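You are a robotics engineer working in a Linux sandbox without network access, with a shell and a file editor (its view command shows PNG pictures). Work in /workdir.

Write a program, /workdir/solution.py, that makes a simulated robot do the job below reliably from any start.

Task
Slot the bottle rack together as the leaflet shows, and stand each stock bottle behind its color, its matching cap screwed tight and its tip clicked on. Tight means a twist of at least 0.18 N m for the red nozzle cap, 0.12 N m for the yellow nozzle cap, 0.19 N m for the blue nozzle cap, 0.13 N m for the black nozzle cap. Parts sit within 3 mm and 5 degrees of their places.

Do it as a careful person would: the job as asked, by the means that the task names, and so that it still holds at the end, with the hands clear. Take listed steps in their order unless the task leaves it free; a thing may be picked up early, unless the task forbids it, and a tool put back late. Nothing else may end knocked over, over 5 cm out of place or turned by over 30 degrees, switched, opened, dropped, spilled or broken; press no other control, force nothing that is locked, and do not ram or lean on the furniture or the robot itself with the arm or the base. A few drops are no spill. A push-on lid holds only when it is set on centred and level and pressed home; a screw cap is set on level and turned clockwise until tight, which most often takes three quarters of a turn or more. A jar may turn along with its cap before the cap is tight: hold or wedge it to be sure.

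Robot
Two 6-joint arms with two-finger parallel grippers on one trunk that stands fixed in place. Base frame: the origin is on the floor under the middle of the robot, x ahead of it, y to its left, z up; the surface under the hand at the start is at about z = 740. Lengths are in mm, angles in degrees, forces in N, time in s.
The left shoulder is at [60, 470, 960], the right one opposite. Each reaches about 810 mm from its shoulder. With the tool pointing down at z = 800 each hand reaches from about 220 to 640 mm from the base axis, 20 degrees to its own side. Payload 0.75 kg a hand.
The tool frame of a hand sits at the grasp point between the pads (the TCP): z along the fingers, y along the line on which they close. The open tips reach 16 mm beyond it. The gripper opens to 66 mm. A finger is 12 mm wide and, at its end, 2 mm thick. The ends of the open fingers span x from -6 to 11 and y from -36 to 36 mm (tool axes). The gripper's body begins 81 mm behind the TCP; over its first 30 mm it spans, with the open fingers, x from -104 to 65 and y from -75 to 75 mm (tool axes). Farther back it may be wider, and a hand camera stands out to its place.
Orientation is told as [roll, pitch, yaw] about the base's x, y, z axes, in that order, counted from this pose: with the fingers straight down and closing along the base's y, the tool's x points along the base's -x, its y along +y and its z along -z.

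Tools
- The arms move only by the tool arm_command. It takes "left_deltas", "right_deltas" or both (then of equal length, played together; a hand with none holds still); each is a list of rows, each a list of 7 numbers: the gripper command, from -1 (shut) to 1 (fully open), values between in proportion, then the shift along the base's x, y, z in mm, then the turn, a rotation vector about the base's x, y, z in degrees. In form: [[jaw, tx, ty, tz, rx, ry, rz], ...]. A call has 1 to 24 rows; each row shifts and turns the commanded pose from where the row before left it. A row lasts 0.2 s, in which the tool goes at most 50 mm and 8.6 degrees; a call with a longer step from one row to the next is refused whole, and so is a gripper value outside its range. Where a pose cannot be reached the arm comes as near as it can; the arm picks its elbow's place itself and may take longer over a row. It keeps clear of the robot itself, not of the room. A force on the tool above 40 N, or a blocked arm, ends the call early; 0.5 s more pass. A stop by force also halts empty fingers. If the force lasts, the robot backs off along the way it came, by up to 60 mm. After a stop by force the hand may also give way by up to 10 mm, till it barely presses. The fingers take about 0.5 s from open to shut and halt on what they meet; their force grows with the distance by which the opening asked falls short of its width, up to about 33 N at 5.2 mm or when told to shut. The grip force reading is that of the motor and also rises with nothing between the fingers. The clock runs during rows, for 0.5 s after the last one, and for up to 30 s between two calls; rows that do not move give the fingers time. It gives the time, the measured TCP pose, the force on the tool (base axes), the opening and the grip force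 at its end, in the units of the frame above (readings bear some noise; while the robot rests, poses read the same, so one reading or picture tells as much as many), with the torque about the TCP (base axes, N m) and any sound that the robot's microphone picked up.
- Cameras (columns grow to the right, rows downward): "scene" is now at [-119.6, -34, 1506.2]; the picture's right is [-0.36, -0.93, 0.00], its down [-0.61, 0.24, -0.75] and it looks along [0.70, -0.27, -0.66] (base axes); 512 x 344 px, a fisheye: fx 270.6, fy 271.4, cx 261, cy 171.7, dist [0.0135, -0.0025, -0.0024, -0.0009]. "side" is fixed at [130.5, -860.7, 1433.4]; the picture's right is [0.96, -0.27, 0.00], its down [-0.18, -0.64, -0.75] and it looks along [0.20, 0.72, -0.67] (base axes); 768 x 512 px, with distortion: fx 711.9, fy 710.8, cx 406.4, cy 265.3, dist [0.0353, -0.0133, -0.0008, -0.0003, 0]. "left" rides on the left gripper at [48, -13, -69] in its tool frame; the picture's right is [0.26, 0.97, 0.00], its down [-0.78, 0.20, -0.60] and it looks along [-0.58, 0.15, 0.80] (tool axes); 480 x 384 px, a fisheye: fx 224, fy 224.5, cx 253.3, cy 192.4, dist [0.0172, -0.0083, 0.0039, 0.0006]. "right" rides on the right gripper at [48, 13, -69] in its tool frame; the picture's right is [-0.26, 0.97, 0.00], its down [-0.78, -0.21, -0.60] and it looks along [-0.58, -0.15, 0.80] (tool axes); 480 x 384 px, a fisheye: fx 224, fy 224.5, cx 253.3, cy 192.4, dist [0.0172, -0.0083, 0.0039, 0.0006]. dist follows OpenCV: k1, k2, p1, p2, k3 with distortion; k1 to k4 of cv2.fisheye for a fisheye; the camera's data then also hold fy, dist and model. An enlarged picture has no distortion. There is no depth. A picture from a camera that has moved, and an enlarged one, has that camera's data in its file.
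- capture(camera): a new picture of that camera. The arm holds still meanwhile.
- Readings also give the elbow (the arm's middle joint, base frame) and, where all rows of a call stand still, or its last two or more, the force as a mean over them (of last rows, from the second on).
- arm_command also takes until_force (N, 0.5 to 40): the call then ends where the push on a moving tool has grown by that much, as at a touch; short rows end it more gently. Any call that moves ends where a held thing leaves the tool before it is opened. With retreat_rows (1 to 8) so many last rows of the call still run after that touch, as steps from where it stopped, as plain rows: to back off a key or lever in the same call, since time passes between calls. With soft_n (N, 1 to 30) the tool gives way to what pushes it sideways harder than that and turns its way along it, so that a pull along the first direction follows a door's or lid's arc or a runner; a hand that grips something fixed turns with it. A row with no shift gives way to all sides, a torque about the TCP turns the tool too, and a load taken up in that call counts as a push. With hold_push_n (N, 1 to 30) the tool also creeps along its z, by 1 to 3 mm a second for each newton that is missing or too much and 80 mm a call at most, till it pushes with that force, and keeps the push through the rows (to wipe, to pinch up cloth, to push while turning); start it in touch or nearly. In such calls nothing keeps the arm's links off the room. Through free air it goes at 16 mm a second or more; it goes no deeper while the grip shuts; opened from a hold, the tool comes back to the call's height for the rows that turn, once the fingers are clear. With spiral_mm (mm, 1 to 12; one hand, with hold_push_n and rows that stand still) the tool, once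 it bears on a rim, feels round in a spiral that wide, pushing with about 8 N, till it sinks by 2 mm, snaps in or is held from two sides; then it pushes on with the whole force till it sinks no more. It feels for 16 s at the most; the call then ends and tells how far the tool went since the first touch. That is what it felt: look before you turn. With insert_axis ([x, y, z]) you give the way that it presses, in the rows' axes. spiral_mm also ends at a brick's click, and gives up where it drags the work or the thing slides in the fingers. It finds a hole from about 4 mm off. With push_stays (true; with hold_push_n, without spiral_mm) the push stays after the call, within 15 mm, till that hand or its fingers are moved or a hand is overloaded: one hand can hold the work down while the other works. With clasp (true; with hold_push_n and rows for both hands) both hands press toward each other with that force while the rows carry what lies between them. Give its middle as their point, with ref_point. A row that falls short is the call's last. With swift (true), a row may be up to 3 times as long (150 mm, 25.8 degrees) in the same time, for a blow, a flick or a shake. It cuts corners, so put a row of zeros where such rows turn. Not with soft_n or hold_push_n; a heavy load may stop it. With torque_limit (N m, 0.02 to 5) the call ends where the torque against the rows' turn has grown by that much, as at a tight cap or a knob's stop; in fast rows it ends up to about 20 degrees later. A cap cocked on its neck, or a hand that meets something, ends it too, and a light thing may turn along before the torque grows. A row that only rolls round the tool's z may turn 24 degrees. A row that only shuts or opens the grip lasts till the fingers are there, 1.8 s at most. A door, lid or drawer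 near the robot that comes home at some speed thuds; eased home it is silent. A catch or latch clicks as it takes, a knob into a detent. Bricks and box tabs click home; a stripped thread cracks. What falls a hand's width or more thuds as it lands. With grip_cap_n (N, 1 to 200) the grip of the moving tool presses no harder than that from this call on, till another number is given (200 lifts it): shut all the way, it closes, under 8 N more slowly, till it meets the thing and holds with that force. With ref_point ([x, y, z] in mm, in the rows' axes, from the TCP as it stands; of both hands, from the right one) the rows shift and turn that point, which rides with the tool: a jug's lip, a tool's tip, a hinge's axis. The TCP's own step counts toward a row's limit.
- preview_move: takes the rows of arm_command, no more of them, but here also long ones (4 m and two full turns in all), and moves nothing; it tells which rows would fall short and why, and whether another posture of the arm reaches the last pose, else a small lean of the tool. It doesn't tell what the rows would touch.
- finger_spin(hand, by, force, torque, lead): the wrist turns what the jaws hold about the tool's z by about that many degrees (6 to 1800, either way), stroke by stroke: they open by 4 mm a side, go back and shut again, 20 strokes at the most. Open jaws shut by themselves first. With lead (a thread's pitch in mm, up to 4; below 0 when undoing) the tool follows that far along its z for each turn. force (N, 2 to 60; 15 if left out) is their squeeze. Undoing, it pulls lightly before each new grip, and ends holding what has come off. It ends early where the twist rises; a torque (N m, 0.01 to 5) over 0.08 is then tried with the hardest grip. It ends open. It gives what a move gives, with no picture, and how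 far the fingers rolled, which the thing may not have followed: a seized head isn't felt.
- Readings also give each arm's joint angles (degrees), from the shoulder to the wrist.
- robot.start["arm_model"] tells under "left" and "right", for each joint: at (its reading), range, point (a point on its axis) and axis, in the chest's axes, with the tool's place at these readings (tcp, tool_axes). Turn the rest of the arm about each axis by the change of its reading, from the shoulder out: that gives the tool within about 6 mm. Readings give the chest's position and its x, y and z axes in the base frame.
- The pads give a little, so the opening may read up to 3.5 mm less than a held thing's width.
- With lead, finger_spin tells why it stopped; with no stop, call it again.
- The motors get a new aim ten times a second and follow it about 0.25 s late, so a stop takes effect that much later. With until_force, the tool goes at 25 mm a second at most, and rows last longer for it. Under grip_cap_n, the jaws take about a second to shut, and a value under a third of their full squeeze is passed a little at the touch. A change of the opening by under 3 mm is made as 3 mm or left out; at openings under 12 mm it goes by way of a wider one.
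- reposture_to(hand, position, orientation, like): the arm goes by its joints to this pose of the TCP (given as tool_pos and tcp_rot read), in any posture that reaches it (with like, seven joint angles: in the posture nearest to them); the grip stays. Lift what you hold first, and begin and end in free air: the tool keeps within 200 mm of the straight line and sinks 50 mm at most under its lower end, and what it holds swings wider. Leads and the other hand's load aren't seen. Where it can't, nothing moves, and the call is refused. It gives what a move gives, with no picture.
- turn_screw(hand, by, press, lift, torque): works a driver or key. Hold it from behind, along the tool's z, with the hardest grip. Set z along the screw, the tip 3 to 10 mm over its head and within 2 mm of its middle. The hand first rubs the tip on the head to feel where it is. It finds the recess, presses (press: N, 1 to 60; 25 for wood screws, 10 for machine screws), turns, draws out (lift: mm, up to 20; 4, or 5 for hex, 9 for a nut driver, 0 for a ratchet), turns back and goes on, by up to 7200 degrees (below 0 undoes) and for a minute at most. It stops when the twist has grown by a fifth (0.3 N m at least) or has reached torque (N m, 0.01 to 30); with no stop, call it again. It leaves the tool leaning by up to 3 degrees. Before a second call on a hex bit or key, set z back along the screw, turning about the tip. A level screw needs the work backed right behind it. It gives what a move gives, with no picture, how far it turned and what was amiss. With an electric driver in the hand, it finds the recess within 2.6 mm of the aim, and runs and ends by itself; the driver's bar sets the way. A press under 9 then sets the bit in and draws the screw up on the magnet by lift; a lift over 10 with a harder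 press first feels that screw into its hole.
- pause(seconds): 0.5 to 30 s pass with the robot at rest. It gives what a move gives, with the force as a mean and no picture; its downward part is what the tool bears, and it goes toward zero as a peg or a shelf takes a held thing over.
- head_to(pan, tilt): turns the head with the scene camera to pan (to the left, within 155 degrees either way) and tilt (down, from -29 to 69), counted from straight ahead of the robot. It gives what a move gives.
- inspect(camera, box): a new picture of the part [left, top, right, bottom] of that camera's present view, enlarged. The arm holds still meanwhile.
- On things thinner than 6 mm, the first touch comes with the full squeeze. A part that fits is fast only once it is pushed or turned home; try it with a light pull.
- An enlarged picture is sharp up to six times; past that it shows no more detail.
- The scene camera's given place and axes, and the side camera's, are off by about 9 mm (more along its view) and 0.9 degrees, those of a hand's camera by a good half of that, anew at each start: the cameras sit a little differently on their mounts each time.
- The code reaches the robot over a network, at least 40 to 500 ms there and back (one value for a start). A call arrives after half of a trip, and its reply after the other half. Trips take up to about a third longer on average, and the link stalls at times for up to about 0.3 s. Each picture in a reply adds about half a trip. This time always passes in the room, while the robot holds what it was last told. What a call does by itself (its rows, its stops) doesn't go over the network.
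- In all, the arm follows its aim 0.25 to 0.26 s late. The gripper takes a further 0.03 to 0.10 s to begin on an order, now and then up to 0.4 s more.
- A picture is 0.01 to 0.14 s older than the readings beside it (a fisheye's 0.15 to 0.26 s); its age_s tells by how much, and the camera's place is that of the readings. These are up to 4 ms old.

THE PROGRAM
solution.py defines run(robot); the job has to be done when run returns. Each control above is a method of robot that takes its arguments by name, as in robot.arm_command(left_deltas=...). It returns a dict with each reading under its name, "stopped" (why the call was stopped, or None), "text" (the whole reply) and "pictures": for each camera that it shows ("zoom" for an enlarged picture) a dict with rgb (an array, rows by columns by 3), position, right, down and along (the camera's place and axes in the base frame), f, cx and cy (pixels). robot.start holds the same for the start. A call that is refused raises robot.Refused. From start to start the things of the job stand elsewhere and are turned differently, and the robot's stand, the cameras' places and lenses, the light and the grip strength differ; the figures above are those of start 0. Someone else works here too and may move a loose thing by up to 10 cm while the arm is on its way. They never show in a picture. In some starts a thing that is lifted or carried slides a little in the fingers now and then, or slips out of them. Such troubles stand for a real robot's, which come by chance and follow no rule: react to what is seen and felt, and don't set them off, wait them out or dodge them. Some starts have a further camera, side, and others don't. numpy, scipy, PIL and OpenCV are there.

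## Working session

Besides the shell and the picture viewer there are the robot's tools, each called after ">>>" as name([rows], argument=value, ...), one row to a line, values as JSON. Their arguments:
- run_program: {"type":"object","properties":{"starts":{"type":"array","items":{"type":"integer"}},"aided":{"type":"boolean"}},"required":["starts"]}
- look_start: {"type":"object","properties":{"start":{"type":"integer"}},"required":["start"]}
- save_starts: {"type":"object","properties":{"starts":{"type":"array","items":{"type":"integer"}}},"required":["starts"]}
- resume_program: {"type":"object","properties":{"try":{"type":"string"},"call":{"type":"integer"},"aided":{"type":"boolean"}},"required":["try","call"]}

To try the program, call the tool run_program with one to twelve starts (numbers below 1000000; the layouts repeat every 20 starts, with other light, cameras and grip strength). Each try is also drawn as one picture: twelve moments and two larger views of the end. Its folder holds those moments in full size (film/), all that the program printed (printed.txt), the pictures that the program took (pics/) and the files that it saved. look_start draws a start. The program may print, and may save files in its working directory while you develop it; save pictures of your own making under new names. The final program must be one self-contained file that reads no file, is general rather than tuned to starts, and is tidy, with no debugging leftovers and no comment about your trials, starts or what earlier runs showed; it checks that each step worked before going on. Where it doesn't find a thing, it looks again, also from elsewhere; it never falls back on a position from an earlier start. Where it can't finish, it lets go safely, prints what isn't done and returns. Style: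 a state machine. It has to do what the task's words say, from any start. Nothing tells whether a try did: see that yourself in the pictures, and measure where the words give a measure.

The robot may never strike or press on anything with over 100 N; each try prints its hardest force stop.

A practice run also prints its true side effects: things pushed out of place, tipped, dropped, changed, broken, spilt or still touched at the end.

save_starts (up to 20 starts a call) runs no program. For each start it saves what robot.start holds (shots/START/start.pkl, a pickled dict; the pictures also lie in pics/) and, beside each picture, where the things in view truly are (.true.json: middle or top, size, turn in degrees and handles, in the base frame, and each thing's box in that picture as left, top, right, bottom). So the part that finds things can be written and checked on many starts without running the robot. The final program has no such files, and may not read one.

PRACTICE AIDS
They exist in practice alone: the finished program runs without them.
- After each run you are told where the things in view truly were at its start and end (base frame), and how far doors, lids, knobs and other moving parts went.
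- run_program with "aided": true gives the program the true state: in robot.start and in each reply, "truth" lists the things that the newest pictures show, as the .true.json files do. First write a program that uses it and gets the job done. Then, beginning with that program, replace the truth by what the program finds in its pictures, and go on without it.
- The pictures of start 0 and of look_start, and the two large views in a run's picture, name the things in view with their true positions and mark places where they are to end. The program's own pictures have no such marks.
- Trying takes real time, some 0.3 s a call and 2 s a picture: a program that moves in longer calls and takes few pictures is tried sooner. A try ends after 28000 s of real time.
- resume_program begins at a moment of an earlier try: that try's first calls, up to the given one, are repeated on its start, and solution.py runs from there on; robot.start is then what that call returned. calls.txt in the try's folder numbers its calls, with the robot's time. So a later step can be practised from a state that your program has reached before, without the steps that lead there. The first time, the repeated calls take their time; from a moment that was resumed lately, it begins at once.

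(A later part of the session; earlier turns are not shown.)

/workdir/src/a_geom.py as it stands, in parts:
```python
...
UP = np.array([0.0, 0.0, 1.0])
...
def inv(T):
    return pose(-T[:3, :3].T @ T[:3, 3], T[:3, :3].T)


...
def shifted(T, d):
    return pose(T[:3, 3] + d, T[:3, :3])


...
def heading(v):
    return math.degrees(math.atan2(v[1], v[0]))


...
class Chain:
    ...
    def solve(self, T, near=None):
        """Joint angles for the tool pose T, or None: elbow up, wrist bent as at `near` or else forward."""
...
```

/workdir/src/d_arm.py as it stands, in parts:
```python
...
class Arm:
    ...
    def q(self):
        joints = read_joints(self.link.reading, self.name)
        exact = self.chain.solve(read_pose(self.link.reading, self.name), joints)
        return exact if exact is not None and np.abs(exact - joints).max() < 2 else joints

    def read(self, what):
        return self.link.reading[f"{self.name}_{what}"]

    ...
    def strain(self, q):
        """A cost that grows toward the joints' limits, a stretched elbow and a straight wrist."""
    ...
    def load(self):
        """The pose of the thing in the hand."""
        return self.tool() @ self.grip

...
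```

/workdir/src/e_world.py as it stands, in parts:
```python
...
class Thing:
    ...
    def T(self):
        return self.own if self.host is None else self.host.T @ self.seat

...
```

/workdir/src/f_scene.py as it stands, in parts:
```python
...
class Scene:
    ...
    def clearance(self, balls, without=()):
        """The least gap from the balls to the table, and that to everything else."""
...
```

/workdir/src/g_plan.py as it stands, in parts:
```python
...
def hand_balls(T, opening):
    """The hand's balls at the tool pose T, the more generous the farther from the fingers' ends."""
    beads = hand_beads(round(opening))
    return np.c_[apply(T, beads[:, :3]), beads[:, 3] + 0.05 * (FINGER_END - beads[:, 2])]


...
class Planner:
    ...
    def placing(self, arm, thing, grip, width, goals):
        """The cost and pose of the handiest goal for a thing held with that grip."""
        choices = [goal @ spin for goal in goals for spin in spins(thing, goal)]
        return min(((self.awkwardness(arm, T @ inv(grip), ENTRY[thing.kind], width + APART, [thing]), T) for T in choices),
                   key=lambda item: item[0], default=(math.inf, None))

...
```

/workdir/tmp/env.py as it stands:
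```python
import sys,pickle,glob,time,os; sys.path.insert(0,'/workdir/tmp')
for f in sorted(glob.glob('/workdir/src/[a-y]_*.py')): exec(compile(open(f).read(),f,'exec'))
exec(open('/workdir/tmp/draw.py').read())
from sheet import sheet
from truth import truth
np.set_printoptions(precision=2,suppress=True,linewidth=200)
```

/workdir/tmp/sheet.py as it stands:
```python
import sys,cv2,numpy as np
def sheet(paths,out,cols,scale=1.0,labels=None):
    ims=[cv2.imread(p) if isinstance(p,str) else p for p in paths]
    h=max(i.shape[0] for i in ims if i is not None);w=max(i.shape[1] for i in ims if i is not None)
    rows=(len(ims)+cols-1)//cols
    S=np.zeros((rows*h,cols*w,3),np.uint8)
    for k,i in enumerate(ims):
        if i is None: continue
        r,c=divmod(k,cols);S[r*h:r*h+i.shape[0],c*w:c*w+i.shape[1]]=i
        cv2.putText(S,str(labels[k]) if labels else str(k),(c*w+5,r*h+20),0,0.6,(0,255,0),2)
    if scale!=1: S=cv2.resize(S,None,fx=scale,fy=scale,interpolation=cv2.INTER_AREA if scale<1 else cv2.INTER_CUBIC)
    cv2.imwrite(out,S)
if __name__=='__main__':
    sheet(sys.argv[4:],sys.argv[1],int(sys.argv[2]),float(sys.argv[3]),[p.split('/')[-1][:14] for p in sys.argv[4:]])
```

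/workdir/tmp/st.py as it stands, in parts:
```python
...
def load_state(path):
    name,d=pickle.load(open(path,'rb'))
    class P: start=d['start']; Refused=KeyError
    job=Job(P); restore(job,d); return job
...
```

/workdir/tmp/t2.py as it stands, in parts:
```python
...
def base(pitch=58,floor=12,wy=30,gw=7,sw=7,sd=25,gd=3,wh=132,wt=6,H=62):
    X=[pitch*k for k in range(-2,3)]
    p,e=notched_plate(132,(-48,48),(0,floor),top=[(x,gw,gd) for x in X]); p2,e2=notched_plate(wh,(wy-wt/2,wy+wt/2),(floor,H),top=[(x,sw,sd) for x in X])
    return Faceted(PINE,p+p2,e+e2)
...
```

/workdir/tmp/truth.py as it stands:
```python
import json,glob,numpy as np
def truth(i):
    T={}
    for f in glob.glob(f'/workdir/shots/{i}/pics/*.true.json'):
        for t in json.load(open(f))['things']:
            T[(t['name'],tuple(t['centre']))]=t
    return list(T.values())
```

```bash
cd /workdir && cat src/i_job.py; cat exp/dev.py; cat build.py
```

```text
# ---------------------------------------------------------------- the job

State = enum.Enum("State", "SURVEY CHOOSE FIND EXAMINE SHIFT_RACK TAKE FIT PUT_ASIDE SCREW CHECK INSPECT RECOVER FINISH DONE")
Step = collections.namedtuple("Step", "title parts host seat")
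MOST_TRIES, MOST_TROUBLES = 8, 40


class Job:
    """The state machine. Each state is a method that returns the next state."""

    def __init__(self, robot):
        self.link, self.scene = Link(robot), Scene()
        self.hands, self.head = Hands(self.link, self.scene), Head(self.link)
        self.planner = self.hands.planner
        self.step = self.part = self.arm = self.trouble = None
        self.doubtful, self.places = set(self.scene.tips.values()), []
        self.tries, self.troubles, self.fittings = collections.Counter(), 0, 0

    def run(self, state=State.SURVEY):
        while state is not State.DONE:
            checkpoint(self, state)  # dev
            try:
                state = getattr(self, state.name.lower())()
            except Trouble as trouble:
                print(f"Trouble: {trouble}")
                self.trouble, self.troubles = trouble, self.troubles + 1
                state = State.DONE if state is State.FINISH else State.RECOVER if self.troubles < MOST_TROUBLES else State.FINISH

    def may_try(self, what, most=MOST_TRIES):
        self.tries[what] += 1
        return self.tries[what] <= most

    def open_steps(self):
        """What is still to do, in the leaflet's order; the cells far from the right arm come first."""
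        scene, base = self.scene, self.scene.base
        colours = sorted(COLORS, key=lambda c: base.known and -np.linalg.norm(apply(base.T, (CELLS[c], 0, 0)) - self.hands.right.chain.shoulder))
        taken = [thing.seat[0, 3] for thing in scene.dividers if thing.fast]
        spare = [thing for thing in scene.dividers if not thing.fast]
        steps = [Step(f"slot in divider {k}", spare, base, pose((x, 0, GROOVE_FLOOR), rot_z(90)))
                 for k, x in enumerate(STATIONS, 1) if x not in taken]
        steps += [Step("slot in the rail", [scene.rail], base, pose((0, -HALF_SPAN, FLOOR_TOP)))] * (not scene.rail.fast)
        steps += [Step(f"stand the {c} bottle in the rack", [scene.bottles[c]], base, pose((CELLS[c], 0, FLOOR_TOP)))
                  for c in colours if not scene.bottles[c].fast]
        steps += [Step(f"set the {c} cap on", [scene.caps[c]], scene.bottles[c], pose((0, 0, LOOSE_CAP)))
                  for c in colours if scene.caps[c].host is None]
        steps += [Step(f"screw the {c} cap tight", [scene.caps[c]], scene.bottles[c], pose((0, 0, TIGHT_CAP)))
                  for c in colours if not scene.caps[c].fast]
        return steps + [Step(f"click the {c} tip on", [scene.tips[c]], scene.caps[c], pose((0, 0, TIP_SEAT)))
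                        for c in colours if not scene.tips[c].fast]

    def survey(self):
        """Finds the parts from the head, and calibrates head and arms against them."""
        scene, head = self.scene, self.head
        for arm in self.hands.arms:
            arm.repost(self.hands.parking(arm))
        view = head.panorama(*HEAD_SPAN)
        for thing in 2 * [scene.base, scene.rail, *scene.bottles.values()]:
            if not thing.known:
                scene.spot(view, view.T, [thing], HEAD_SPAN, (0, 0), 0.5 if thing.round else 0.35, rests=slice(1))
        if not scene.base.known:
            raise Trouble("the rack's base is not to be seen")
        scene.table = Table(view, view.T, scene.known)
        scene.spot(view, view.T, scene.dividers, *self.region([scene.rail], 300), 0.4, rests=slice(1))
        scene.table = Table(view, view.T, scene.known)
        for cap in scene.caps.values():
            scene.spot(view, view.T, [cap], *self.region(scene.bottles.values(), 280), 0.5, rests=slice(1))
        marks = scene.known
        survey = Survey([head, *self.hands.arms], marks)
        survey.absorb(head, view, marks)
        for arm, near in ((self.hands.right, scene.caps.values()), (self.hands.left, scene.dividers)):
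            self.calibrate(survey, arm, marks, [thing for thing in near if thing.known] or [scene.base])
        for thing in marks:
            thing.rest(thing.own)
        scene.table = Table(view, head.camera(view), marks)
        for tip in scene.tips.values():
            scene.spot(view, head.camera(view), [tip], *self.region(scene.caps.values(), 170), 0.48)
        self.tries["surveyed"] = 1
        return State.CHOOSE

    @staticmethod
    def region(things, reach):
        centres = [thing.middle for thing in things if thing.known]
        return (centres, reach) if centres else (HEAD_SPAN, (0, 0))

    def calibrate(self, survey, arm, marks, near):
        """Shows the arm's camera the things from several sides."""
        seated, good = False, 0
        sides = [(0, 0, 0), (-110, 0, 0), (0, 25, 60), (0, 25, -60), (100, 0, 0)]
        views = [(near, side) for side in sides] + [([self.scene.base], side) for side in sides]
        for k, (things, side) in enumerate(views):
            T = self.planner.vantage(arm, np.mean([thing.middle for thing in things], 0), 130, *side)
            if T is None or (good >= 6 and k > len(sides)):
                continue
            self.hands.travel(arm, T)
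            view = arm.picture()
            seated = seated or survey.seat_camera(arm, view)
            good += bool(survey.absorb(arm, view, marks, 380))
            note("calibrate", arm.name, k, seated, good, arm.error.round(1), np.sqrt(np.diag(survey.P))[survey.blocks[arm]][:6].round(2))  # dev
        if good < 3:
            raise Trouble(f"the {arm.name} hand's camera could not be calibrated")

    def choose(self):
        """Picks the next step and the part for it."""
        scene, steps = self.scene, self.open_steps()
        if not scene.base.known:
            self.part = scene.base
            return State.FIND
        if not steps:
            return State.INSPECT
        self.step = steps[0]
        if not scene.base.riders and self.rack_cost() > self.planner.rack_places()[0][0] + 15 and self.may_try("shift", 4):
            return State.SHIFT_RACK
        if not self.may_try(self.step.title):
            return State.FINISH
        place = apply(self.step.host.T, self.step.seat[:3, 3])
        self.step.parts.sort(key=lambda part: np.linalg.norm(part.middle - place) + 500 * (not part.stands) if part.known else math.inf)
        self.part = self.step.parts[0]
        if not self.part.known:
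            return State.FIND
        if self.part.host is self.step.host and self.part.kind == "cap":
            return State.SCREW
        return State.EXAMINE if self.part in self.doubtful else State.TAKE

    def find(self):
        """Looks for the missing part near where it was, then from the head, then all over the table."""
        part, scene = self.part, self.scene
        kin = [thing.middle for thing in scene.known if thing.kind == part.kind and thing.host is None]
        likely = part.last_seen if part.last_seen is not None else np.mean(kin or [TABLE_MIDDLE], 0)
        grid = sorted((vec(x, y, MAT_TOP) for y in (-330, -130, 70, 270, 470) for x in (290, 480)), key=lambda at: np.linalg.norm(at - likely))
        if not self.search_around(vec(*likely[:2], MAT_TOP), (0, 90, -90)):
            for arm in self.hands.arms:
                self.hands.park(arm)
            view = self.head.panorama(*HEAD_SPAN)
            if not (scene.spot(view, self.head.camera(view), [part], HEAD_SPAN, (0, 0), 0.6) or any(self.search_around(at, (0,)) for at in grid)):
                print(f"The {part.name} is nowhere to be found.")
                return State.FINISH
        return State.EXAMINE

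    def search_around(self, centre, spins):
        for arm in self.hands.look_down_on(centre, 190, spins):
            view = arm.picture()
            if self.scene.spot(view, arm.camera(view), [self.part], [centre], 190, 0.55, [arm.fingers()]):
                return True
        return False

    def examine(self):
        self.hands.examine(self.part)
        self.doubtful.discard(self.part)
        return State.CHOOSE if self.part is self.scene.base else State.TAKE

    def rack_cost(self):
        T = self.scene.base.T
        return float(self.planner.rack_costs(T[0, 3:], T[1, 3:], vec(heading(T[:3, 0])))[0])

    def shift_rack(self):
        """Moves the base to where both arms can work on it."""
        base, options = self.scene.base, []
        for cost, goal in self.planner.rack_places():
            if options and cost > min(option[0] for option in options):
                break
            way = self.planner.sweep(base.T, goal)
            plan = way and self.planner.grasp(base, [goal], way)
            if plan:
                options.append((cost + 0.3 * plan.cost + 0.06 * abs(wrap(heading(goal[:3, 0]) - heading(base.T[:3, 0]))), plan, way))
        if options:
            _, plan, way = min(options, key=lambda option: option[0])
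            self.arm, self.part = plan.arm, base
            note("rack", plan.arm.name, plan.goal[:3, 3], heading(plan.goal[:3, 0]), plan.cost, min(o[0] for o in options), self.rack_cost())  # dev
            if self.hands.take(base, plan):
                self.hands.carry_base(plan.arm, way)
        return State.CHOOSE

    def take(self):
        """Takes a part that can go straight to its place, or else one that has to be turned or passed on first."""
        goal = self.step.host.T @ self.step.seat
        parts = [part for part in self.step.parts if part.known]
        for rest, self.part in itertools.product([None] + self.part.rests()[:1 + self.part.round], parts):
            self.places = [] if rest is None else self.planner.stopovers(self.part, rest, goal)
            plan = self.planner.grasp(self.part, [goal] if rest is None else self.places)
            if plan:
                self.arm, self.fittings = plan.arm, 0
                note("plan", self.part.name, len(self.places), plan.arm.name, round(plan.cost, 1), plan.arm.solve(self.part.T @ plan.spin @ inv(plan.grip)).round(), plan.arm.solve(plan.goal @ inv(plan.grip)).round(), round(angle_between(plan.grip[:3, 2], -UP)))  # dev
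                return State.CHOOSE if not self.hands.take(self.part, plan) else State.PUT_ASIDE if self.places else State.FIT
        raise Lost(parts[0], "can't be taken as it lies")

    def fit(self):
        hands, arm, (_, _, host, seat) = self.hands, self.arm, self.step
        self.fittings += 1
        if self.part.kind == "bottle":
            hands.stand_in(arm, seat)
        elif self.part.kind == "cap":
            hands.set_on(arm, host, seat)
        elif self.part.kind == "tip":
            hands.click_on(arm, host, seat)
        else:
            hands.slot_in(arm, seat)
        return State.CHECK

    def put_aside(self):
        self.hands.put_aside(self.arm, self.places)
        return State.CHOOSE

    def screw(self):
        self.arm = self.hands.left
        screwing = Screwing(self.hands, self.part)
        screwing.take_places()
        screwing.tighten(screwing.run_down())
        return State.CHECK

    def check(self):
        """Looks whether the part just left really sits in its place."""
        part, seat = self.part, self.step.seat
        if not self.hands.review(part, self.arm):
            raise Lost(part)
        miss, tilt = part.seat[:3, 3] - seat[:3, 3], angle_between(part.seat[:3, 2], UP)
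        note("check", part.name, miss.round(1), round(tilt, 1))  # dev
        if np.abs(miss).max() > (4.0 if part.round else 2.3) or tilt > (8 if part.round else 3):
            if part.kind != "tip" and seat[2, 3] != TIGHT_CAP:
                part.rest(part.T)
                raise Trouble(f"the {part.name} does not sit in its place")
        part.fast = part.kind != "cap" or seat[2, 3] == TIGHT_CAP
        part.seat = pose(part.seat[:3, 3] * (1, 1, 0) + seat[:3, 3] * UP) if part.kind == "bottle" else seat
        return State.CHOOSE

    def inspect(self):
        return State.FINISH

    def recover(self):
        """Gets the hands clear and the picture of things right after a trouble."""
        if not self.tries["surveyed"]:
            return State.SURVEY if self.may_try("survey", 2) else State.FINISH
        for arm in reversed(self.hands.arms):
            if arm.held and not arm.grips:
                print(f"The {arm.held.name} has slipped from the fingers.")
                arm.held.last_seen, arm.held = arm.load[:3, 3], None
            if arm.tool()[2, 3] < 1000:
                self.hands.withdraw(arm)
                arm.repost(arm.tool(), arm.q)
        lost = self.trouble.thing if isinstance(self.trouble, Lost) else None
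        if self.arm and self.arm.held:
            if not self.may_try(self.step.title):
                return State.FINISH
            return State.FIT if self.fittings in (1, 2) and self.part is not self.scene.base and not lost else State.PUT_ASIDE
        if lost and lost.known and (lost.host is None or not self.hands.review(lost)):
            lost.forget()
        return State.CHOOSE

    def finish(self):
        """Tells what is left undone, puts down what is still held and takes the hands away."""
        steps = self.open_steps()
        print("Not done: " + "; ".join(step.title for step in steps) if steps else "The rack is together and filled.")
        if self.tries["surveyed"]:
            for arm in self.hands.arms:
                if arm.held:
                    self.hands.put_aside(arm)
            for arm in reversed(self.hands.arms):
                self.hands.park(arm)
        return State.DONE


def run(robot):
    return develop(robot)  # dev
    Job(robot).run()


import pickle, time, io, base64, zlib, traceback
np.set_printoptions(precision=2, suppress=True, linewidth=220)
DEV = dict(calls=0, n=0, clock=0, log=None, resume=None, stop=None, sounds=[])
def note(*a):
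    if DEV['log'] is None: DEV['log'] = open('log.txt', 'w')
    print('[%d %.0f]' % (DEV['calls'], DEV['clock']), *a, file=DEV['log'], flush=True)
def heard(link, control, reply):
    DEV['calls'] += 1; DEV['clock'] = reply.get('clock', DEV['clock'])
    DEV['truth'] = reply.get('truth') or DEV.get('truth')
    extra = {k: v for k, v in reply.items() if not k.startswith(('left', 'right', 'chest', 'head', 'clock', 'text', 'pictures', 'truth')) and v}
    if extra: note('   REPLY', control, extra)
    lines = [l for l in reply.get('text', '').split('\n') if any(w in l.lower() for w in ('click', 'thud', 'crack', 'sound', 'heard', 'short'))]
    if lines: note('   TEXT', lines)
def dev_overlay(view, camera, bodies, k=2):
    im = cv2.resize(view.rgb[:, :, ::-1], None, fx=k, fy=k, interpolation=cv2.INTER_CUBIC)
    for i, b in enumerate(bodies):
        if b.spread is None: continue
        e = visible_edges(view, camera, bodies, i)
        if not len(e['local']): continue
        uv = view.project(apply(inv(camera) @ b.T, e['local']))
        sc, pl = edge_evidence(view, uv, e, 3); ok = ((sc > 0.1) & (abs(pl) < 1.5)).any(1)
        for (u, v), o in zip((uv + .5) * k - .5, ok): cv2.circle(im, (int(round(u)), int(round(v))), 1, (0, 255, 0) if o else (255, 0, 255), -1)
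    return im
def seen(scene, arm, view, best, expected, chain, fits):
    camera, bodies, free, slid = best
    s = ' | '.join('%s %.2f/%d %s' % (t.name, b.agreement, b.seen, deviation(expected @ inv(camera) @ b.T, t.T).round(1)) for t, b in zip(chain, free))
    if arm.held: s += ' | HELD %.2f/%d %s' % (free[-1].agreement, free[-1].seen, deviation(arm.eye() @ inv(camera) @ free[-1].T, arm.first_grip).round(1)) + ' SLID' * slid
    note('  look', s, [round(matched(f[2])) for f in fits])
    cv2.imwrite('o%04d.jpg' % DEV['calls'], dev_overlay(view, camera, bodies), [cv2.IMWRITE_JPEG_QUALITY, 85])
def truths():
    t = DEV.get('truth') or []
    return t.get('things', t) if isinstance(t, dict) else t
def compare(scene, arm, chain):
    """held thing's middle relative to the host: estimate minus truth, in the rack's axes"""
    if not (truths() and arm.held and chain): return
    def true(thing, at):
        c = [vec(*x['centre']) for x in truths() if x.get('centre') and thing.kind in x['name'].split() and (not thing.colour or thing.colour in x['name'])]
        c = [p for p in c if np.linalg.norm(p - at) < 25]
        return min(c, key=lambda p: np.linalg.norm(p - at)) if c else None
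    a, b = apply(arm.load, arm.held.shape.middle), chain[-1].middle
    A, B = true(arm.held, a), true(chain[-1], b)
    if A is not None and B is not None:
        first = apply(arm.tool() @ arm.first_grip, arm.held.shape.middle)
        note('  BIAS', arm.held.kind, (((a - b) - (A - B)) @ scene.base.T[:3, :3]).round(1), (((first - b) - (A - B)) @ scene.base.T[:3, :3]).round(1))
def moved(arm, before, old, aims, path, way, touching):
    with open('moves.pkl', 'ab') as f: pickle.dump((DEV['calls'], arm.name, arm.held and arm.held.kind, touching, before, old, np.array(aims), path[-1], arm.q, arm.sag.copy(), way), f)
def plain(job):
    T = job.scene.things; ix = lambda t: None if t is None else T.index(t)
    things = [dict(own=t.own, resting=t.resting, host=ix(t.host), seat=t.seat, last_seen=t.last_seen, fast=t.fast) for t in T]
    arms = [dict({k: v for k, v in a.__dict__.items() if k not in ('link', 'chain', 'held', 'fitting')}, held=ix(a.held)) for a in job.hands.arms]
    tb = job.scene.table
    return dict(things=things, arms=arms, head=(job.head.error, job.head.cast), table=tb and (np.packbits(tb.bare), tb.bare.shape, tb.far), part=ix(job.part),
                arm=job.arm and job.arm.name, step=job.step and (job.step.title, [ix(p) for p in job.step.parts], ix(job.step.host), job.step.seat),
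                tries=dict(job.tries), doubtful=[ix(t) for t in job.doubtful], calls=DEV['calls'], start=DEV['start'])
def restore(job, d):
    T = job.scene.things; th = lambda i: None if i is None else T[i]
    for t, s in zip(T, d['things']):
        t.__dict__.update(s); t.host = th(s['host'])
        if t.host: t.host.riders.append(t)
    for a, s in zip(job.hands.arms, d['arms']): a.__dict__.update(s); a.held = th(s['held']); a.first_grip = s.get('first_grip', s.get('grip'))
    job.head.error, job.head.cast = d['head']
    if d['table']:
        tb = job.scene.table = Table.__new__(Table); bits, shape, tb.far = d['table']
        tb.bare = np.unpackbits(bits)[:shape[0] * shape[1]].reshape(shape) > 0
        tb.space = tb.CELL * (cv2.distanceTransform(np.pad(tb.bare, 1).astype(np.uint8), cv2.DIST_L2, 5)[1:-1, 1:-1] - 0.5)
    job.part = th(d['part']); job.arm = d['arm'] and getattr(job.hands, d['arm']); job.tries.update(d.get('tries', {'surveyed': 1})); job.doubtful = {T[i] for i in d['doubtful']}
    if d['step']: job.step = Step(d['step'][0], [T[i] for i in d['step'][1]], th(d['step'][2]), pose((0, 0, TIGHT_CAP)) if d['step'][3] is None else d['step'][3])
    DEV['calls'] = d['calls']
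class Enough(Exception): pass
def checkpoint(job, state):
    note('STATE', state.name, job.step.title if job.step and state.name != 'CHOOSE' else '', job.trouble if state.name == 'RECOVER' else '')
    if state.name != 'RECOVER': pickle.dump((state.name, plain(job)), open('state_%04d.pkl' % DEV['calls'], 'wb'))
    if DEV['stop'] and DEV['stop'](job, state): raise Enough
def slim(start):
    out = {k: v for k, v in start.items() if k not in ('truth', 'pictures', 'text')}
    out['pictures'] = {k: dict(p, rgb=p['rgb'][::8, ::8].copy()) for k, p in start['pictures'].items() if k != 'side'}
    return out
def develop(robot):
    state = State.SURVEY
    if DEV['resume']:
        class Proxy:
            def __getattr__(s, k): return getattr(robot, k)
        here = np.r_[robot.start['left_tool_pos'], robot.start['right_tool_pos']]
        name, d = pickle.loads(zlib.decompress(base64.b64decode(DEV['resume'])))
        p = Proxy(); p.start = DEV['start'] = d['start']; job = Job(p); job.link.reading = robot.start; restore(job, d); state = State[name]
    else:
        DEV['start'] = slim(robot.start); job = Job(robot)
    try: experiment(job, state) if 'experiment' in globals() else job.run(state)
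    except Enough: pass
    except Exception: note(traceback.format_exc()); print(traceback.format_exc()[-600:])
    note('END')
#!/usr/bin/env python3
"""build.py final | dev [stop-expression] [state.pkl] [experiment.py]"""
import sys,glob,base64,zlib,re
src=''.join(open(f).read() for f in sorted(glob.glob('/workdir/src/[a-y]_*.py')))
if sys.argv[1]=='final':
    out=''.join(l for l in src.splitlines(True) if not l.rstrip().endswith('# dev'))
else:
    out=src+open('/workdir/exp/dev.py').read()
    if len(sys.argv)>2 and sys.argv[2]: out+="DEV['stop']=lambda job,state: %s\n"%sys.argv[2]
    if len(sys.argv)>3 and sys.argv[3]: out+="DEV['resume']=%r\n"%base64.b64encode(zlib.compress(open(sys.argv[3],'rb').read())).decode()
    if len(sys.argv)>4: out+=open(sys.argv[4]).read()
compile(out,'solution.py','exec'); open('/workdir/solution.py','w').write(out); print(len(out.splitlines()),'lines')
```

```bash
cd /workdir && for d in runs/024_start*; do echo $d $(ls -lt --time-style=+%H:%M $d/*.pkl $d/*.jpg 2>/dev/null | awk 'NR==1{a=$6} END{print $6, a}') $(ls $d/pics | wc -l) $(tail -1 $d/calls.txt | cut -c1-60); done; ls runs/024_start145 | grep -v -E "^(o[0-9]|state_)"; du -sh runs; df -h /workdir | tail -1; cat tmp/st.py tmp/sub.py tmp/lg.sh
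```

```text
runs/024_start140 08:41 09:13 446 1020 1715.8 s arm_command
runs/024_start142 08:40 09:24 500 1357 2411.7 s arm_command
runs/024_start145 08:41 09:12 388 1030 1684.6 s arm_command
runs/024_start147 08:40 09:21 464 1358 1967.2 s arm_command
runs/024_start151 08:40 08:53 228 451 671.2 s arm_command
runs/024_start156 08:40 08:56 238 578 842.5 s arm_command
calls.txt
film
film.png
log.txt
moves.pkl
pics
printed.txt
solution.py
1.4G	runs
/dev/vda        252G  3.1G   79G   4% /
exec(open('/workdir/tmp/env.py').read())
exec(open('/workdir/exp/dev.py').read())
def note(*a): print(*a)
def seen(*a): pass
def load_state(path):
    name,d=pickle.load(open(path,'rb'))
    class P: start=d['start']; Refused=KeyError
    job=Job(P); restore(job,d); return job
def picture_of(run,n,cam):
    import json
    f=[g for g in glob.glob('/workdir/runs/%s/pics/*_%s.json'%(run,cam)) if int(os.path.basename(g).split('_')[0])==n][0]
    d=json.load(open(f)); d['rgb']=cv2.imread(f[:-4]+'png')[:,:,::-1]; return d
def run_pictures(run):
    """call number -> picture"""
    import json
    calls=[l.split() for l in open('/workdir/runs/%s/calls.txt'%run)]
    shots=[int(c[0]) for c in calls if c[3] in('capture','inspect')]
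    files=sorted([g for g in glob.glob('/workdir/runs/%s/pics/*.json'%run) if not os.path.basename(g).startswith('000') and 'true' not in g],key=lambda g:int(os.path.basename(g).split('_')[0]))
    return dict(zip(shots[-len(files):],files))
def read_picture(f):
    import json
    d=json.load(open(f)); d['rgb']=cv2.imread(f[:-4]+'png')[:,:,::-1]; return d
def place_arm(job,arm,view,opening=66):
    T=view.T@inv(arm.mount); q=arm.chain.solve(T)
    job.link.reading=dict(job.link.reading); r=job.link.reading
    r[arm.name+'_tool_pos']=T[:3,3]; r[arm.name+'_tcp_rot']=pose_angles(T); r[arm.name+'_joint angles']=np.insert(q,2,0); r[arm.name+'_opening']=opening
def sub(p,*pairs):
    p='/workdir/'+p; s=open(p).read()
    for a,b in zip(pairs[::2],pairs[1::2]):
        assert a in s,(p,a); s=s.replace(a,b)
    open(p,'w').write(s)
def between(p,a,b,new):
    p='/workdir/'+p; s=open(p).read(); i=s.index(a); j=s.index(b,i) if b else len(s); open(p,'w').write(s[:i]+new+s[j:])
#!/bin/bash
# lg.sh run from to [width]
awk -F'[][ ]' -v a=$2 -v b=$3 '$2>=a && $2<=b' /workdir/runs/$1/log.txt | grep -v "REPLY [a-z_]* {.stops so far.: .[^:]*}" | cut -c1-${4:-200}
```

```bash
cd /workdir && grep -h -E "stroke|astray" runs/024_start1{40,42,45,47}/log.txt | cut -c1-170 | head -40; for s in 140 142 145 147; do awk '/ turn /{l=$0; n++; next} {if(n){print n, l; n=0}}' runs/024_start$s/log.txt | cut -c1-120; done
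```

```text
[529 884]   stroke [ 0.  -0.4 98.3] [ 0.  -0.7 -1.4 -2.9 -3.9] [0.12, 0.1, 0.1, 0.08, 0.15] 31.6
[545 908]   stroke [-0.  -0.3 95.3] [ 0.  -1.  -1.7 -1.8 -2. ] [0.1, 0.09, 0.09, 0.17, 0.16] 30.8
[592 979]   stroke [-0.   0.  99.3] [ 0.  -1.1 -1.9 -2.4 -3.1] [0.1, 0.11, 0.1, 0.08, 0.05] 31.3
[606 1002]   stroke [-0.1 -0.1 95.5] [ 0.  -0.7 -1.6 -1.5 -1.9] [0.09, 0.07, 0.08, 0.11, 0.13] 31.1
[660 1093]   stroke [ 0.2 -0.2 98.4] [ 0.  -0.7 -1.6 -2.2 -3.1] [0.07, 0.13, 0.09, 0.07, 0.1] 31.6
[675 1117]   stroke [-0.1 -0.4 95.1] [ 0.  -0.7 -1.5 -1.7 -1.7] [0.11, 0.07, 0.02, 0.15, 0.13] 31.6
[727 1213]   stroke [ 0.  -0.4 98.2] [ 0.  -0.8 -1.3 -2.1 -3. ] [0.09, 0.04, 0.09, 0.12, 0.05] 31.3
[744 1238]   stroke [ 0.  -0.5 95. ] [ 0.  -1.1 -1.5 -1.8 -1.8] [0.05, 0.12, 0.12, 0.11, 0.18] 31.9
[853 1532]   stroke [ 0.  0. 99.] [ 0.  -0.7 -1.7 -3.  -4.1] [0.1, 0.06, 0.12, 0.09, 0.05] 31.6
[872 1564]   stroke [ 0.   0.  94.9] [ 0.  -0.6 -1.6 -2.1 -2.2] [0.01, 0.12, 0.08, 0.14, 0.15] 31.3
[926 1652]   stroke [ 0.3 -0.3 98.9] [ 0.  -0.9 -1.8 -2.9 -3.9] [0.11, 0.11, 0.1, 0.06, 0.1] 31.6
[944 1683]   stroke [ 0.2 -0.5 95.1] [ 0.  -0.7 -1.3 -2.1 -2.4] [0.13, 0.07, 0.12, 0.17, 0.1] 30.9
[959 1709]   stroke [ 0.3 -0.4 93.2] [ 0.   0.1 -0.3 -0.6 -1.1] [0.08, 0.15, 0.13, 0.14, 0.12] 32.0
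[979 1742]   stroke [ 0.3 -0.6 93.4] [ 0.  -0.3 -0.5 -1.1 -1.8] [0.1, 0.16, 0.18, 0.13, 0.09] 32.0
[996 1771]   stroke [ 0.5 -0.7 92.8] [ 0.  -0.1 -0.1 -0.3 -0.5] [0.09, 0.18, 0.26, 0.14, 0.16] 31.3
[1049 1860]   stroke [ 0.1 -0.1 99. ] [ 0.  -0.7 -1.6 -2.5 -3.6] [0.05, 0.07, 0.11, 0.07, 0.02] 31.3
[1067 1890]   stroke [ 0.2 -0.1 95.7] [ 0.  -0.8 -1.7 -3.2 -3.1] [0.07, 0.08, 0.12, 0.12, 0.1] 30.9
[1082 1918]   stroke [ 0.1 -0.1 94.3] [ 0.  -0.1 -1.7 -2.  -2. ] [0.12, 0.1, 0.22, 0.15, 0.19] 31.3
[1135 2006]   stroke [ 0.1 -0.2 98.8] [ 0.  -0.9 -1.7 -2.9 -3.8] [0.07, 0.1, 0.11, 0.12, 0.13] 31.3
[1150 2032]   stroke [ 0.2 -0.4 94.9] [ 0.  -0.8 -1.4 -2.3 -2.5] [0.09, 0.04, 0.12, 0.16, 0.14] 31.3
[1170 2064]   stroke [ 0.1 -0.4 93.3] [ 0.  -0.2 -0.6 -0.8 -1. ] [0.15, 0.13, 0.14, 0.17, 0.14] 32.0
[619 1023]   stroke [-0.3 -0.4 98.7] [ 0.  -0.8 -1.4 -2.2 -2.7] [0.2, 0.12, 0.14, 0.16, 0.15] 30.9
[634 1049]   stroke [-0.1 -0.2 95.7] [ 0.  -0.7 -1.6 -1.5 -2.1] [0.1, 0.16, 0.17, 0.14, 0.18] 31.6
[681 1132]   stroke [ 0.  0. 99.] [ 0.  -0.6 -1.5 -2.2 -3.1] [0.18, 0.18, 0.09, 0.17, 0.16] 31.3
[698 1158]   stroke [ 0.   0.  95.9] [ 0.  -0.6 -1.3 -1.8 -1.8] [0.15, 0.14, 0.18, 0.31, 0.22] 30.9
[744 1230]   stroke [-0.1  0.6 99.6] [ 0.  -0.7 -1.5 -2.2 -3. ] [0.16, 0.17, 0.19, 0.16, 0.12] 32.0
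[759 1253]   stroke [ 0.   0.5 97. ] [ 0.  -0.5 -1.3 -1.5 -1.5] [0.15, 0.18, 0.23, 0.21, 0.2] 31.3
[807 1326]   stroke [-0.  -0.2 98.4] [ 0.  -0.7 -1.6 -2.7 -3.1] [0.18, 0.17, 0.18, 0.19, 0.13] 31.3
[823 1351]   stroke [-0.2 -0.1 95.8] [ 0.  -0.5 -1.2 -1.5 -1.5] [0.17, 0.12, 0.16, 0.2, 0.24] 30.9
[838 1178]   stroke [ 0.2 -0.3 98.5] [ 0.  -0.5 -1.4 -2.1 -2.8] [0.14, 0.16, 0.15, 0.12, 0.18] 31.6
[854 1200]   stroke [ 0.2 -0.3 95.2] [ 0.  -0.7 -1.5 -1.7 -1.7] [0.14, 0.14, 0.19, 0.2, 0.2] 30.8
[906 1278]   stroke [ 0.  -0.2 99. ] [ 0.  -0.7 -1.6 -2.1 -2.9] [0.17, 0.16, 0.21, 0.08, 0.08] 31.9
[923 1301]   stroke [-0.  -0.2 95.6] [ 0.  -0.8 -1.5 -1.9 -1.9] [0.13, 0.21, 0.15, 0.16, 0.25] 30.8
[976 1368]   stroke [ 0.1 -0.5 98.7] [ 0.  -0.4 -1.5 -2.  -2.5] [0.17, 0.18, 0.17, 0.17, 0.14] 30.8
[996 1393]   stroke [ 0.  -0.4 95. ] [ 0.  -0.7 -1.5 -1.6 -1.7] [0.13, 0.21, 0.18, 0.25, 0.23] 31.4
[1047 1459]   stroke [ 0.  0. 99.] [ 0.  -0.7 -1.5 -2.1 -3.2] [0.25, 0.23, 0.22, 0.21, 0.13] 31.1
[1062 1480]   stroke [ 0.   0.  95.8] [ 0.  -0.6 -1.3 -1.3 -1.3] [0.14, 0.21, 0.14, 0.25, 0.21] 31.9
[1114 1589]   stroke [ 0.2 -0.3 94. ] [ 0.  -0.1  0.3  0.   0.1] [0.25, 0.24, 0.17, 0.29, 0.19] 31.4
[1149 1653]   stroke [ 0.2 -0.6 93.6] [ 0.  -0.  -0.3 -0.1 -0.1] [0.17, 0.38, 0.24, 0.21, 0.22] 31.9
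9 [570 944]   turn 22.5 21.4 0.51 0.45 -0.36 31.6
6 [631 1038]   turn 15.0 14.0 0.33 0.33 -0.19 31.9
6 [697 1149]   turn 15.0 14.2 0.49 0.43 -0.38 30.8
8 [771 1275]   turn 20.0 18.3 0.8 0.36 -0.6 31.1
7 [899 1606]   turn 17.5 16.4 0.43 0.38 -0.25 32.0
10 [1027 1820]   turn 25.0 23.8 0.63 0.51 -0.53 30.9
6 [1112 1965]   turn 15.0 14.3 0.42 0.4 -0.29 32.0
9 [1202 2112]   turn 22.5 21.7 0.49 0.46 -0.49 32.0
7 [658 1085]   turn 17.5 16.4 0.79 0.49 -0.52 32.0
8 [722 1193]   turn 20.0 18.9 0.58 0.45 -0.42 31.3
8 [783 1288]   turn 20.0 18.8 0.73 0.43 -0.54 30.9
10 [855 1394]   turn 25.0 24.0 0.56 0.52 -0.48 31.6
10 [880 1232]   turn 25.0 23.7 0.57 0.52 -0.49 31.4
7 [949 1333]   turn 17.5 15.7 0.55 0.41 -0.36 31.1
10 [1022 1426]   turn 25.0 23.1 0.78 0.56 -0.67 31.9
7 [1171 1681]   turn 17.5 15.7 0.96 0.47 -0.76 31.1
```

```bash
cd /workdir && for s in 140 142 145 147; do awk '/ turn /{l=l" "$4":"$6"/"$8; n++; next} {if(n){print l; n=0; l=""}}' runs/024_start$s/log.txt | cut -c1-220; done; cat runs/024_start145/printed.txt | tail -30 | cut -c1-250
```

```text
 2.5:0.31/0.01 5.0:0.3/-0.04 7.5:0.32/-0.09 10.0:0.37/-0.19 12.5:0.41/-0.22 15.0:0.43/-0.24 17.5:0.4/-0.22 20.0:0.45/-0.3 22.5:0.51/-0.36
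 2.5:0.28/-0.11 5.0:0.25/-0.15 7.5:0.3/-0.1 10.0:0.3/-0.21 12.5:0.32/-0.17 15.0:0.33/-0.19
 2.5:0.29/-0.3 5.0:0.38/-0.33 7.5:0.38/-0.38 10.0:0.39/-0.34 12.5:0.42/-0.42 15.0:0.49/-0.38
 2.5:0.26/-0.09 5.0:0.29/-0.09 7.5:0.31/-0.12 10.0:0.33/-0.15 12.5:0.34/-0.17 15.0:0.32/-0.18 17.5:0.36/-0.17 20.0:0.8/-0.6
 2.5:0.32/-0.1 5.0:0.32/-0.11 7.5:0.36/-0.14 10.0:0.34/-0.12 12.5:0.36/-0.14 15.0:0.37/-0.15 17.5:0.43/-0.25
 2.5:0.3/-0.24 5.0:0.41/-0.3 7.5:0.34/-0.22 10.0:0.4/-0.27 12.5:0.41/-0.3 15.0:0.41/-0.29 17.5:0.45/-0.36 20.0:0.42/-0.35 22.5:0.51/-0.43 25.0:0.63/-0.53
 2.5:0.24/-0.2 5.0:0.3/-0.2 7.5:0.31/-0.21 10.0:0.33/-0.21 12.5:0.42/-0.31 15.0:0.42/-0.29
 2.5:0.32/-0.3 5.0:0.42/-0.41 7.5:0.42/-0.35 10.0:0.46/-0.41 12.5:0.44/-0.32 15.0:0.45/-0.32 17.5:0.45/-0.36 20.0:0.44/-0.33 22.5:0.49/-0.49
 2.5:0.38/-0.15 5.0:0.41/-0.2 7.5:0.44/-0.26 10.0:0.46/-0.38 12.5:0.45/-0.33 15.0:0.46/-0.39 17.5:0.79/-0.52
 2.5:0.36/-0.16 5.0:0.31/-0.18 7.5:0.32/-0.19 10.0:0.39/-0.17 12.5:0.4/-0.2 15.0:0.4/-0.21 17.5:0.58/-0.43 20.0:0.58/-0.42
 2.5:0.26/-0.12 5.0:0.3/-0.18 7.5:0.27/-0.18 10.0:0.36/-0.23 12.5:0.34/-0.19 15.0:0.35/-0.26 17.5:0.59/-0.43 20.0:0.73/-0.54
 2.5:0.29/-0.18 5.0:0.28/-0.25 7.5:0.38/-0.21 10.0:0.39/-0.24 12.5:0.42/-0.22 15.0:0.45/-0.3 17.5:0.47/-0.32 20.0:0.43/-0.35 22.5:0.51/-0.33 25.0:0.56/-0.48
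 2.5:0.29/-0.05 5.0:0.32/-0.26 7.5:0.33/-0.2 10.0:0.38/-0.29 12.5:0.42/-0.19 15.0:0.47/-0.37 17.5:0.45/-0.32 20.0:0.46/-0.27 22.5:0.69/-0.49 25.0:0.57/-0.49
 2.5:0.29/-0.1 5.0:0.27/-0.08 7.5:0.38/-0.11 10.0:0.32/-0.1 12.5:0.32/-0.06 15.0:0.68/-0.48 17.5:0.55/-0.36
 2.5:0.31/-0.18 5.0:0.37/-0.15 7.5:0.39/-0.22 10.0:0.41/-0.23 12.5:0.46/-0.24 15.0:0.46/-0.32 17.5:0.52/-0.33 20.0:0.51/-0.32 22.5:0.78/-0.59 25.0:0.78/-0.67
 2.5:0.31/-0.24 5.0:0.3/-0.22 7.5:0.41/-0.31 10.0:0.39/-0.27 12.5:0.36/-0.21 15.0:0.82/-0.58 17.5:0.96/-0.76
Trouble: the divider can't be brought to its place as it is held
Trouble: the divider can't be brought to its place as it is held
Trouble: the divider can't be brought to its place as it is held
Trouble: the blue cap is not where it was
Trouble: the black cap is not where it was
The rack is together and filled.
```

```bash
cd /workdir && cat tmp/mv.py; head -40 tmp/a6.py; ls -la /tmp/moves_all.pkl; cat tmp/env.py
```

```text
import sys,pickle,numpy as np
sys.path.insert(0,'/workdir/tmp')
def moves(run):
    out=[]
    with open(f'/workdir/runs/{run}/moves.pkl','rb') as f:
        while True:
            try: out.append(pickle.load(f))
            except EOFError: return out
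import pickle,numpy as np,cv2
data=pickle.load(open('/tmp/moves_all.pkl','rb'))
def scatter(x,y,c,xr,yr,title):
    im=np.full((260,390,3),255,np.uint8)
    for v in np.arange(np.ceil(yr[0]),yr[1]): cv2.line(im,(0,int(260-(v-yr[0])/(yr[1]-yr[0])*260)),(390,int(260-(v-yr[0])/(yr[1]-yr[0])*260)),(200,200,200) if v else (0,0,0))
    for a,b,k in zip(x,y,c): cv2.circle(im,(int((a-xr[0])/(xr[1]-xr[0])*390),int(260-(b-yr[0])/(yr[1]-yr[0])*260)),2,(0,0,255) if k>0 else (255,0,0),-1)
    cv2.putText(im,title,(5,14),0,0.45,(0,0,0)); cv2.rectangle(im,(0,0),(389,259),(0,0,0)); return im
if __name__=='__main__':
  rows=[]
  for key in [(142,'left'),(142,'right'),(147,'left')]:
    d=data[key]; r=[]
    for j,yr in ((1,(-3.2,1)),(2,(-2.5,2)),(4,(-2,2))):
        use=~d['touch']&(np.abs(d['D'][:,j])>0.7)&(np.sign(d['D'][:,j])==d['W'][:,j])
        r.append(scatter(d['q'][use,2],d['R'][use,j],d['W'][use,j],(20,150),yr,'%s j%d vs q2 20..150'%(key,j)))
    rows.append(np.hstack(r))
  cv2.imwrite('/workdir/tmp/s.png',np.vstack(rows))
-rw-r--r-- 1 agent agent 2865401 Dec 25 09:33 /tmp/moves_all.pkl
import sys,pickle,glob,time,os; sys.path.insert(0,'/workdir/tmp')
for f in sorted(glob.glob('/workdir/src/[a-y]_*.py')): exec(compile(open(f).read(),f,'exec'))
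exec(open('/workdir/tmp/draw.py').read())
from sheet import sheet
from truth import truth
np.set_printoptions(precision=2,suppress=True,linewidth=200)
```

```bash
cd /workdir && export OMP_NUM_THREADS=1 OPENBLAS_NUM_THREADS=1 && cat > tmp/a7.py <<'E'
import pickle,numpy as np
np.set_printoptions(precision=2,suppress=True,linewidth=200)
data=pickle.load(open('/tmp/moves_all.pkl','rb'))
k=list(data)[0]; print(list(data[k].keys()), len(data))
def reach(q):
    a=305.9*np.sin(np.radians(q[:,1]+11.2)); b=300*np.sin(np.radians(q[:,1]+q[:,2])); 
    return (a+b)/1000,b/1000
for j in range(6):
    X=[];Y=[];G=[]
    for n,(key,d) in enumerate(data.items()):
        use=~d['touch']&(np.abs(d['D'][:,j])>0.4)&(np.sign(d['D'][:,j])==d['W'][:,j])&(np.abs(d['R'][:,j])<4)
        r,b=reach(d['q'][use]); w=d['W'][use,j]; x=(r if j!=2 else b)-(0.45 if j!=2 else 0.25)
        X.append(np.c_[np.ones(use.sum()),x,w,w*x]); Y.append(d['R'][use,j]); G.append(np.full(use.sum(),n))
    X=np.vstack(X);Y=np.concatenate(Y);G=np.concatenate(G)
    c=np.linalg.lstsq(X,Y,rcond=None)[0]; e=Y-X@c
    per=np.array([np.linalg.lstsq(X[G==g][:,[0,2]],e[G==g],rcond=None)[0] for g in np.unique(G) if (G==g).sum()>30])
    out=[]
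    for gain in (0,0.1,0.2,0.3,0.6):
        err=[]
        for g in np.unique(G):
            s=0
            for v in e[G==g]: err.append(v-s); s+=gain*np.clip(v-s,-1,1)
        out.append(1.48*np.median(np.abs(err)))
    print(j,len(Y),c,'per-run sd',per.std(0),'mad by gain',np.array(out))
E
python tmp/a7.py
```

```text
['call', 'touch', 'held', 'G', 'R', 'W', 'D', 'q', 'Ji', 'n', 'last', 'sag', 'crook'] 12
0 676 [-0.04 -0.25  0.2  -0.32] per-run sd [0.03 0.03] mad by gain [0.19 0.19 0.19 0.2  0.22]
1 1553 [-1.09 -2.86  0.7   1.62] per-run sd [0.08 0.02] mad by gain [0.25 0.22 0.23 0.23 0.24]
2 1675 [-0.57 -2.27  0.41  0.19] per-run sd [0.22 0.07] mad by gain [0.42 0.36 0.36 0.36 0.39]
3 899 [ 0.01  0.03  0.07 -0.01] per-run sd [0.06 0.04] mad by gain [0.24 0.23 0.23 0.24 0.26]
4 1843 [ 0.04 -0.4   0.1   0.17] per-run sd [0.14 0.05] mad by gain [0.36 0.32 0.31 0.31 0.33]
5 1314 [-0.   -0.01  0.25  0.  ] per-run sd [0.08 0.04] mad by gain [0.27 0.26 0.25 0.27 0.28]
```

```bash
cd /workdir && for s in 142 145 147; do grep -n -B7 -m1 "can't be brought" runs/024_start$s/log.txt | cut -c1-210; echo; done; grep -n -B9 -m1 "can't get to" runs/024_start147/log.txt | cut -c1-210
```

```text
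446-[485 888] STATE CHOOSE  
447-[485 888] STATE TAKE slot in the rail 
448-[485 888] plan rail 0 left 30.1 [-12.  44.  78.  -0.  80.  -4.] [  41.   27.  111.   -8.   17. -160.] 24
449-[487 895]   look rail 0.98/254 [ 0.1  0.3  0.4  0.2 -0.2 -0. ] [146]
450-[489 897]   look rail 0.91/266 [-0.7 -0.3  0.4 -0.3 -0.1  0.1] [135]
451-[494 904]   shut rail 5.1 20.9
452-[496 908] STATE FIT slot in the rail 
453:[496 908] STATE RECOVER slot in the rail the rail can't be brought to its place as it is held

205-[225 382] STATE CHOOSE  
206-[225 382] STATE TAKE slot in divider 5 
207-[225 382] plan divider 0 left 6.5 [ 0. 44. 73. -2. 63.  0.] [ 53.  23. 112.  -2.  45. -67.] 0
208-[227 388]   look divider 0.99/92 [-0.5 -0.1  0.4 -0.1 -0.1 -0.1] [54]
209-[229 390]   look divider 0.98/121 [ 0.2 -0.2  1.  -0.   0.1  0. ] [70]
210-[237 399]   shut divider 4.8 32.7
211-[239 403] STATE FIT slot in divider 5 
212:[239 403] STATE RECOVER slot in divider 5 the divider can't be brought to its place as it is held

827-[1197 1722]   look base 0.60/155 [ 0.9  2.2  0.2 -0.2 -0.2 -0.3] | red bottle 0.70/20 [ 0.2  1.6  0.6 -0.  -0.2 -0.3] | red cap 1.00/9 [-0.1  1.4 -0.8  0.6 -0.3 -0.3] | HELD 0.59/17 [ 0.4 -0.1  0.1  0.   0.
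828-[1197 1722]   BIAS tip [-0.2  1.5 -1.8] [-0.4  1.8 -2. ]
829-[1198 1724]   go 22.0 al0.0 ac0.0 [ 0.8  0.4 17.9 -0.3 -0.4 -0.2] [3.7, 4.2, 1.9]
830-[1199 1724]   look base 0.71/125 [-0.5 -0.6  0.1 -0.2 -0.2 -0. ] | red bottle 0.47/30 [-1.  -0.1  0.2 -0.2 -0.2 -0. ] | red cap 1.00/10 [-1.1 -0.2 -1.2  1.4  0.5 -0. ] | HELD 0.61/23 [ 2.  -0.4  0.5  0.6  7
831-[1199 1724]   BIAS tip [-0.9  0.4 -0.3] [-0.9  0.4 -0.3]
832-[1199 1724] STATE RECOVER click the red tip on the right arm can't get to [456. 120. 905.]
833-[1201 1729] STATE FIT click the red tip on 
834:[1201 1729] STATE RECOVER click the red tip on the red tip can't be brought to its place as it is held

823-[1187 1706]   look red tip 1.00/16 [-0.4 -0.6 -0.2 -0.1  0.  -0. ] [10]
824-[1189 1708]   look red tip 1.00/22 [ 0.1  0.1 -0.5 -0.1 -0.  -0. ] [13]
825-[1192 1711]   shut red tip 11.5 32.9
826-[1194 1714] STATE FIT click the red tip on 
827-[1197 1722]   look base 0.60/155 [ 0.9  2.2  0.2 -0.2 -0.2 -0.3] | red bottle 0.70/20 [ 0.2  1.6  0.6 -0.  -0.2 -0.3] | red cap 1.00/9 [-0.1  1.4 -0.8  0.6 -0.3 -0.3] | HELD 0.59/17 [ 0.4 -0.1  0.1  0.   0.
828-[1197 1722]   BIAS tip [-0.2  1.5 -1.8] [-0.4  1.8 -2. ]
829-[1198 1724]   go 22.0 al0.0 ac0.0 [ 0.8  0.4 17.9 -0.3 -0.4 -0.2] [3.7, 4.2, 1.9]
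830-[1199 1724]   look base 0.71/125 [-0.5 -0.6  0.1 -0.2 -0.2 -0. ] | red bottle 0.47/30 [-1.  -0.1  0.2 -0.2 -0.2 -0. ] | red cap 1.00/10 [-1.1 -0.2 -1.2  1.4  0.5 -0. ] | HELD 0.61/23 [ 2.  -0.4  0.5  0.6  7
831-[1199 1724]   BIAS tip [-0.9  0.4 -0.3] [-0.9  0.4 -0.3]
832:[1199 1724] STATE RECOVER click the red tip on the right arm can't get to [456. 120. 905.]
```

```bash
cd /workdir && export OMP_NUM_THREADS=1 OPENBLAS_NUM_THREADS=1 && cat > tmp/a8.py <<'E'
exec(open('/workdir/tmp/st.py').read())
job=load_state('/workdir/runs/024_start145/state_0239.pkl'); arm=job.arm; sc=job.scene
goal=job.step.host.T@job.step.seat; T=goal@inv(arm.grip)
q=arm.solve(T); print(q, arm.strain(q), arm.solve(shifted(T,UP*75),q))
b=hand_balls(T,18); print(sc.clearance(b,[arm.held]))
job=load_state('/workdir/runs/024_start147/state_1194.pkl'); arm=job.arm; sc=job.scene
goal=job.step.host.T@job.step.seat; c,g=job.planner.placing(arm,arm.held,arm.grip,arm.width,[goal]); print(c,arm.solve(g@inv(arm.grip)),sc.base.T[:3,3],heading(sc.base.T[:3,0]))
E
python tmp/a8.py; grep -h "plan" runs/024_start147/log.txt | cut -c1-150 | tail -14
```

```text
[ 53.46  23.21 111.58  -2.33  44.84 -66.9 ] 1.524580757116101 [ 53.46  14.37 107.85  -2.32  57.42 -66.91]
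(np.float64(46.466570317400965), np.float64(-0.13741504182082487))
14.089485973835247 [ 53.54  60.24  33.79  14.22  48.1  161.65] [378.89 156.69 740.63] 160.30083493832456
[543 759] plan red bottle 0 right 23.1 [20. 55. 57. 42. 70. 85.] [ 54.  63.  40.  15.  39. 161.] 40
[576 805] plan yellow bottle 0 right 23.5 [  24.   48.   63.   37.   85. -112.] [63. 58. 43. -8. 40. 17.] 40
[607 849] plan blue bottle 0 right 20.8 [  11.   48.   63.   41.   77. -102.] [65. 55. 47.  5. 38. -4.] 40
[634 884] plan black bottle 0 right 18.9 [  19.   52.   54.   23.  106. -139.] [71. 54. 51. -1. 35.  5.] 40
[656 919] plan red cap 0 right 18.7 [ 56.  56.  66. -21.  93. 158.] [57. 60. 36. -2. 44.  8.] 40
[693 969] plan yellow cap 0 right 14.7 [26. 50. 81.  6. 89. 13.] [  63.   55.   47.   -7.   38. -164.] 40
[707 990] plan yellow cap 0 right 14.2 [38. 47. 86.  2. 86.  8.] [  63.   55.   47.   -7.   38. -164.] 40
[740 1034] plan blue cap 0 left 9.6 [63. 62. 47. -4. 46.  3.] [ 39.  12. 117.  26.  35. -62.] 25
[778 1090] plan black cap 0 right 11.4 [  30.   52.   75.   14.   91. -157.] [70. 54. 49. -0. 37.  4.] 40
[1185 1703] plan red tip 0 right 21.0 [ 37.  41. 100.   2.  79.   7.] [ 54.  60.  34.  14.  48. 162.] 40
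[1214 1744] plan red tip 0 left 2.5 [62. 51. 69. -3. 45.  3.] [ 40.  29.  84.   1.  53. -12.] 15
[1252 1802] plan yellow tip 0 right 16.6 [46. 46. 88. -0. 86.  5.] [  63.   56.   42.   -8.   43. -164.] 40
[1285 1848] plan blue tip 0 left 10.8 [70. 63. 48.  2. 38. -8.] [  42.   40.   70.    9.  102. -159.] 32
[1329 1919] plan black tip 0 left 5.4 [69. 61. 47. -1. 57. -4.] [ 51.   3. 124.  -5.  38.   3.] 15
```

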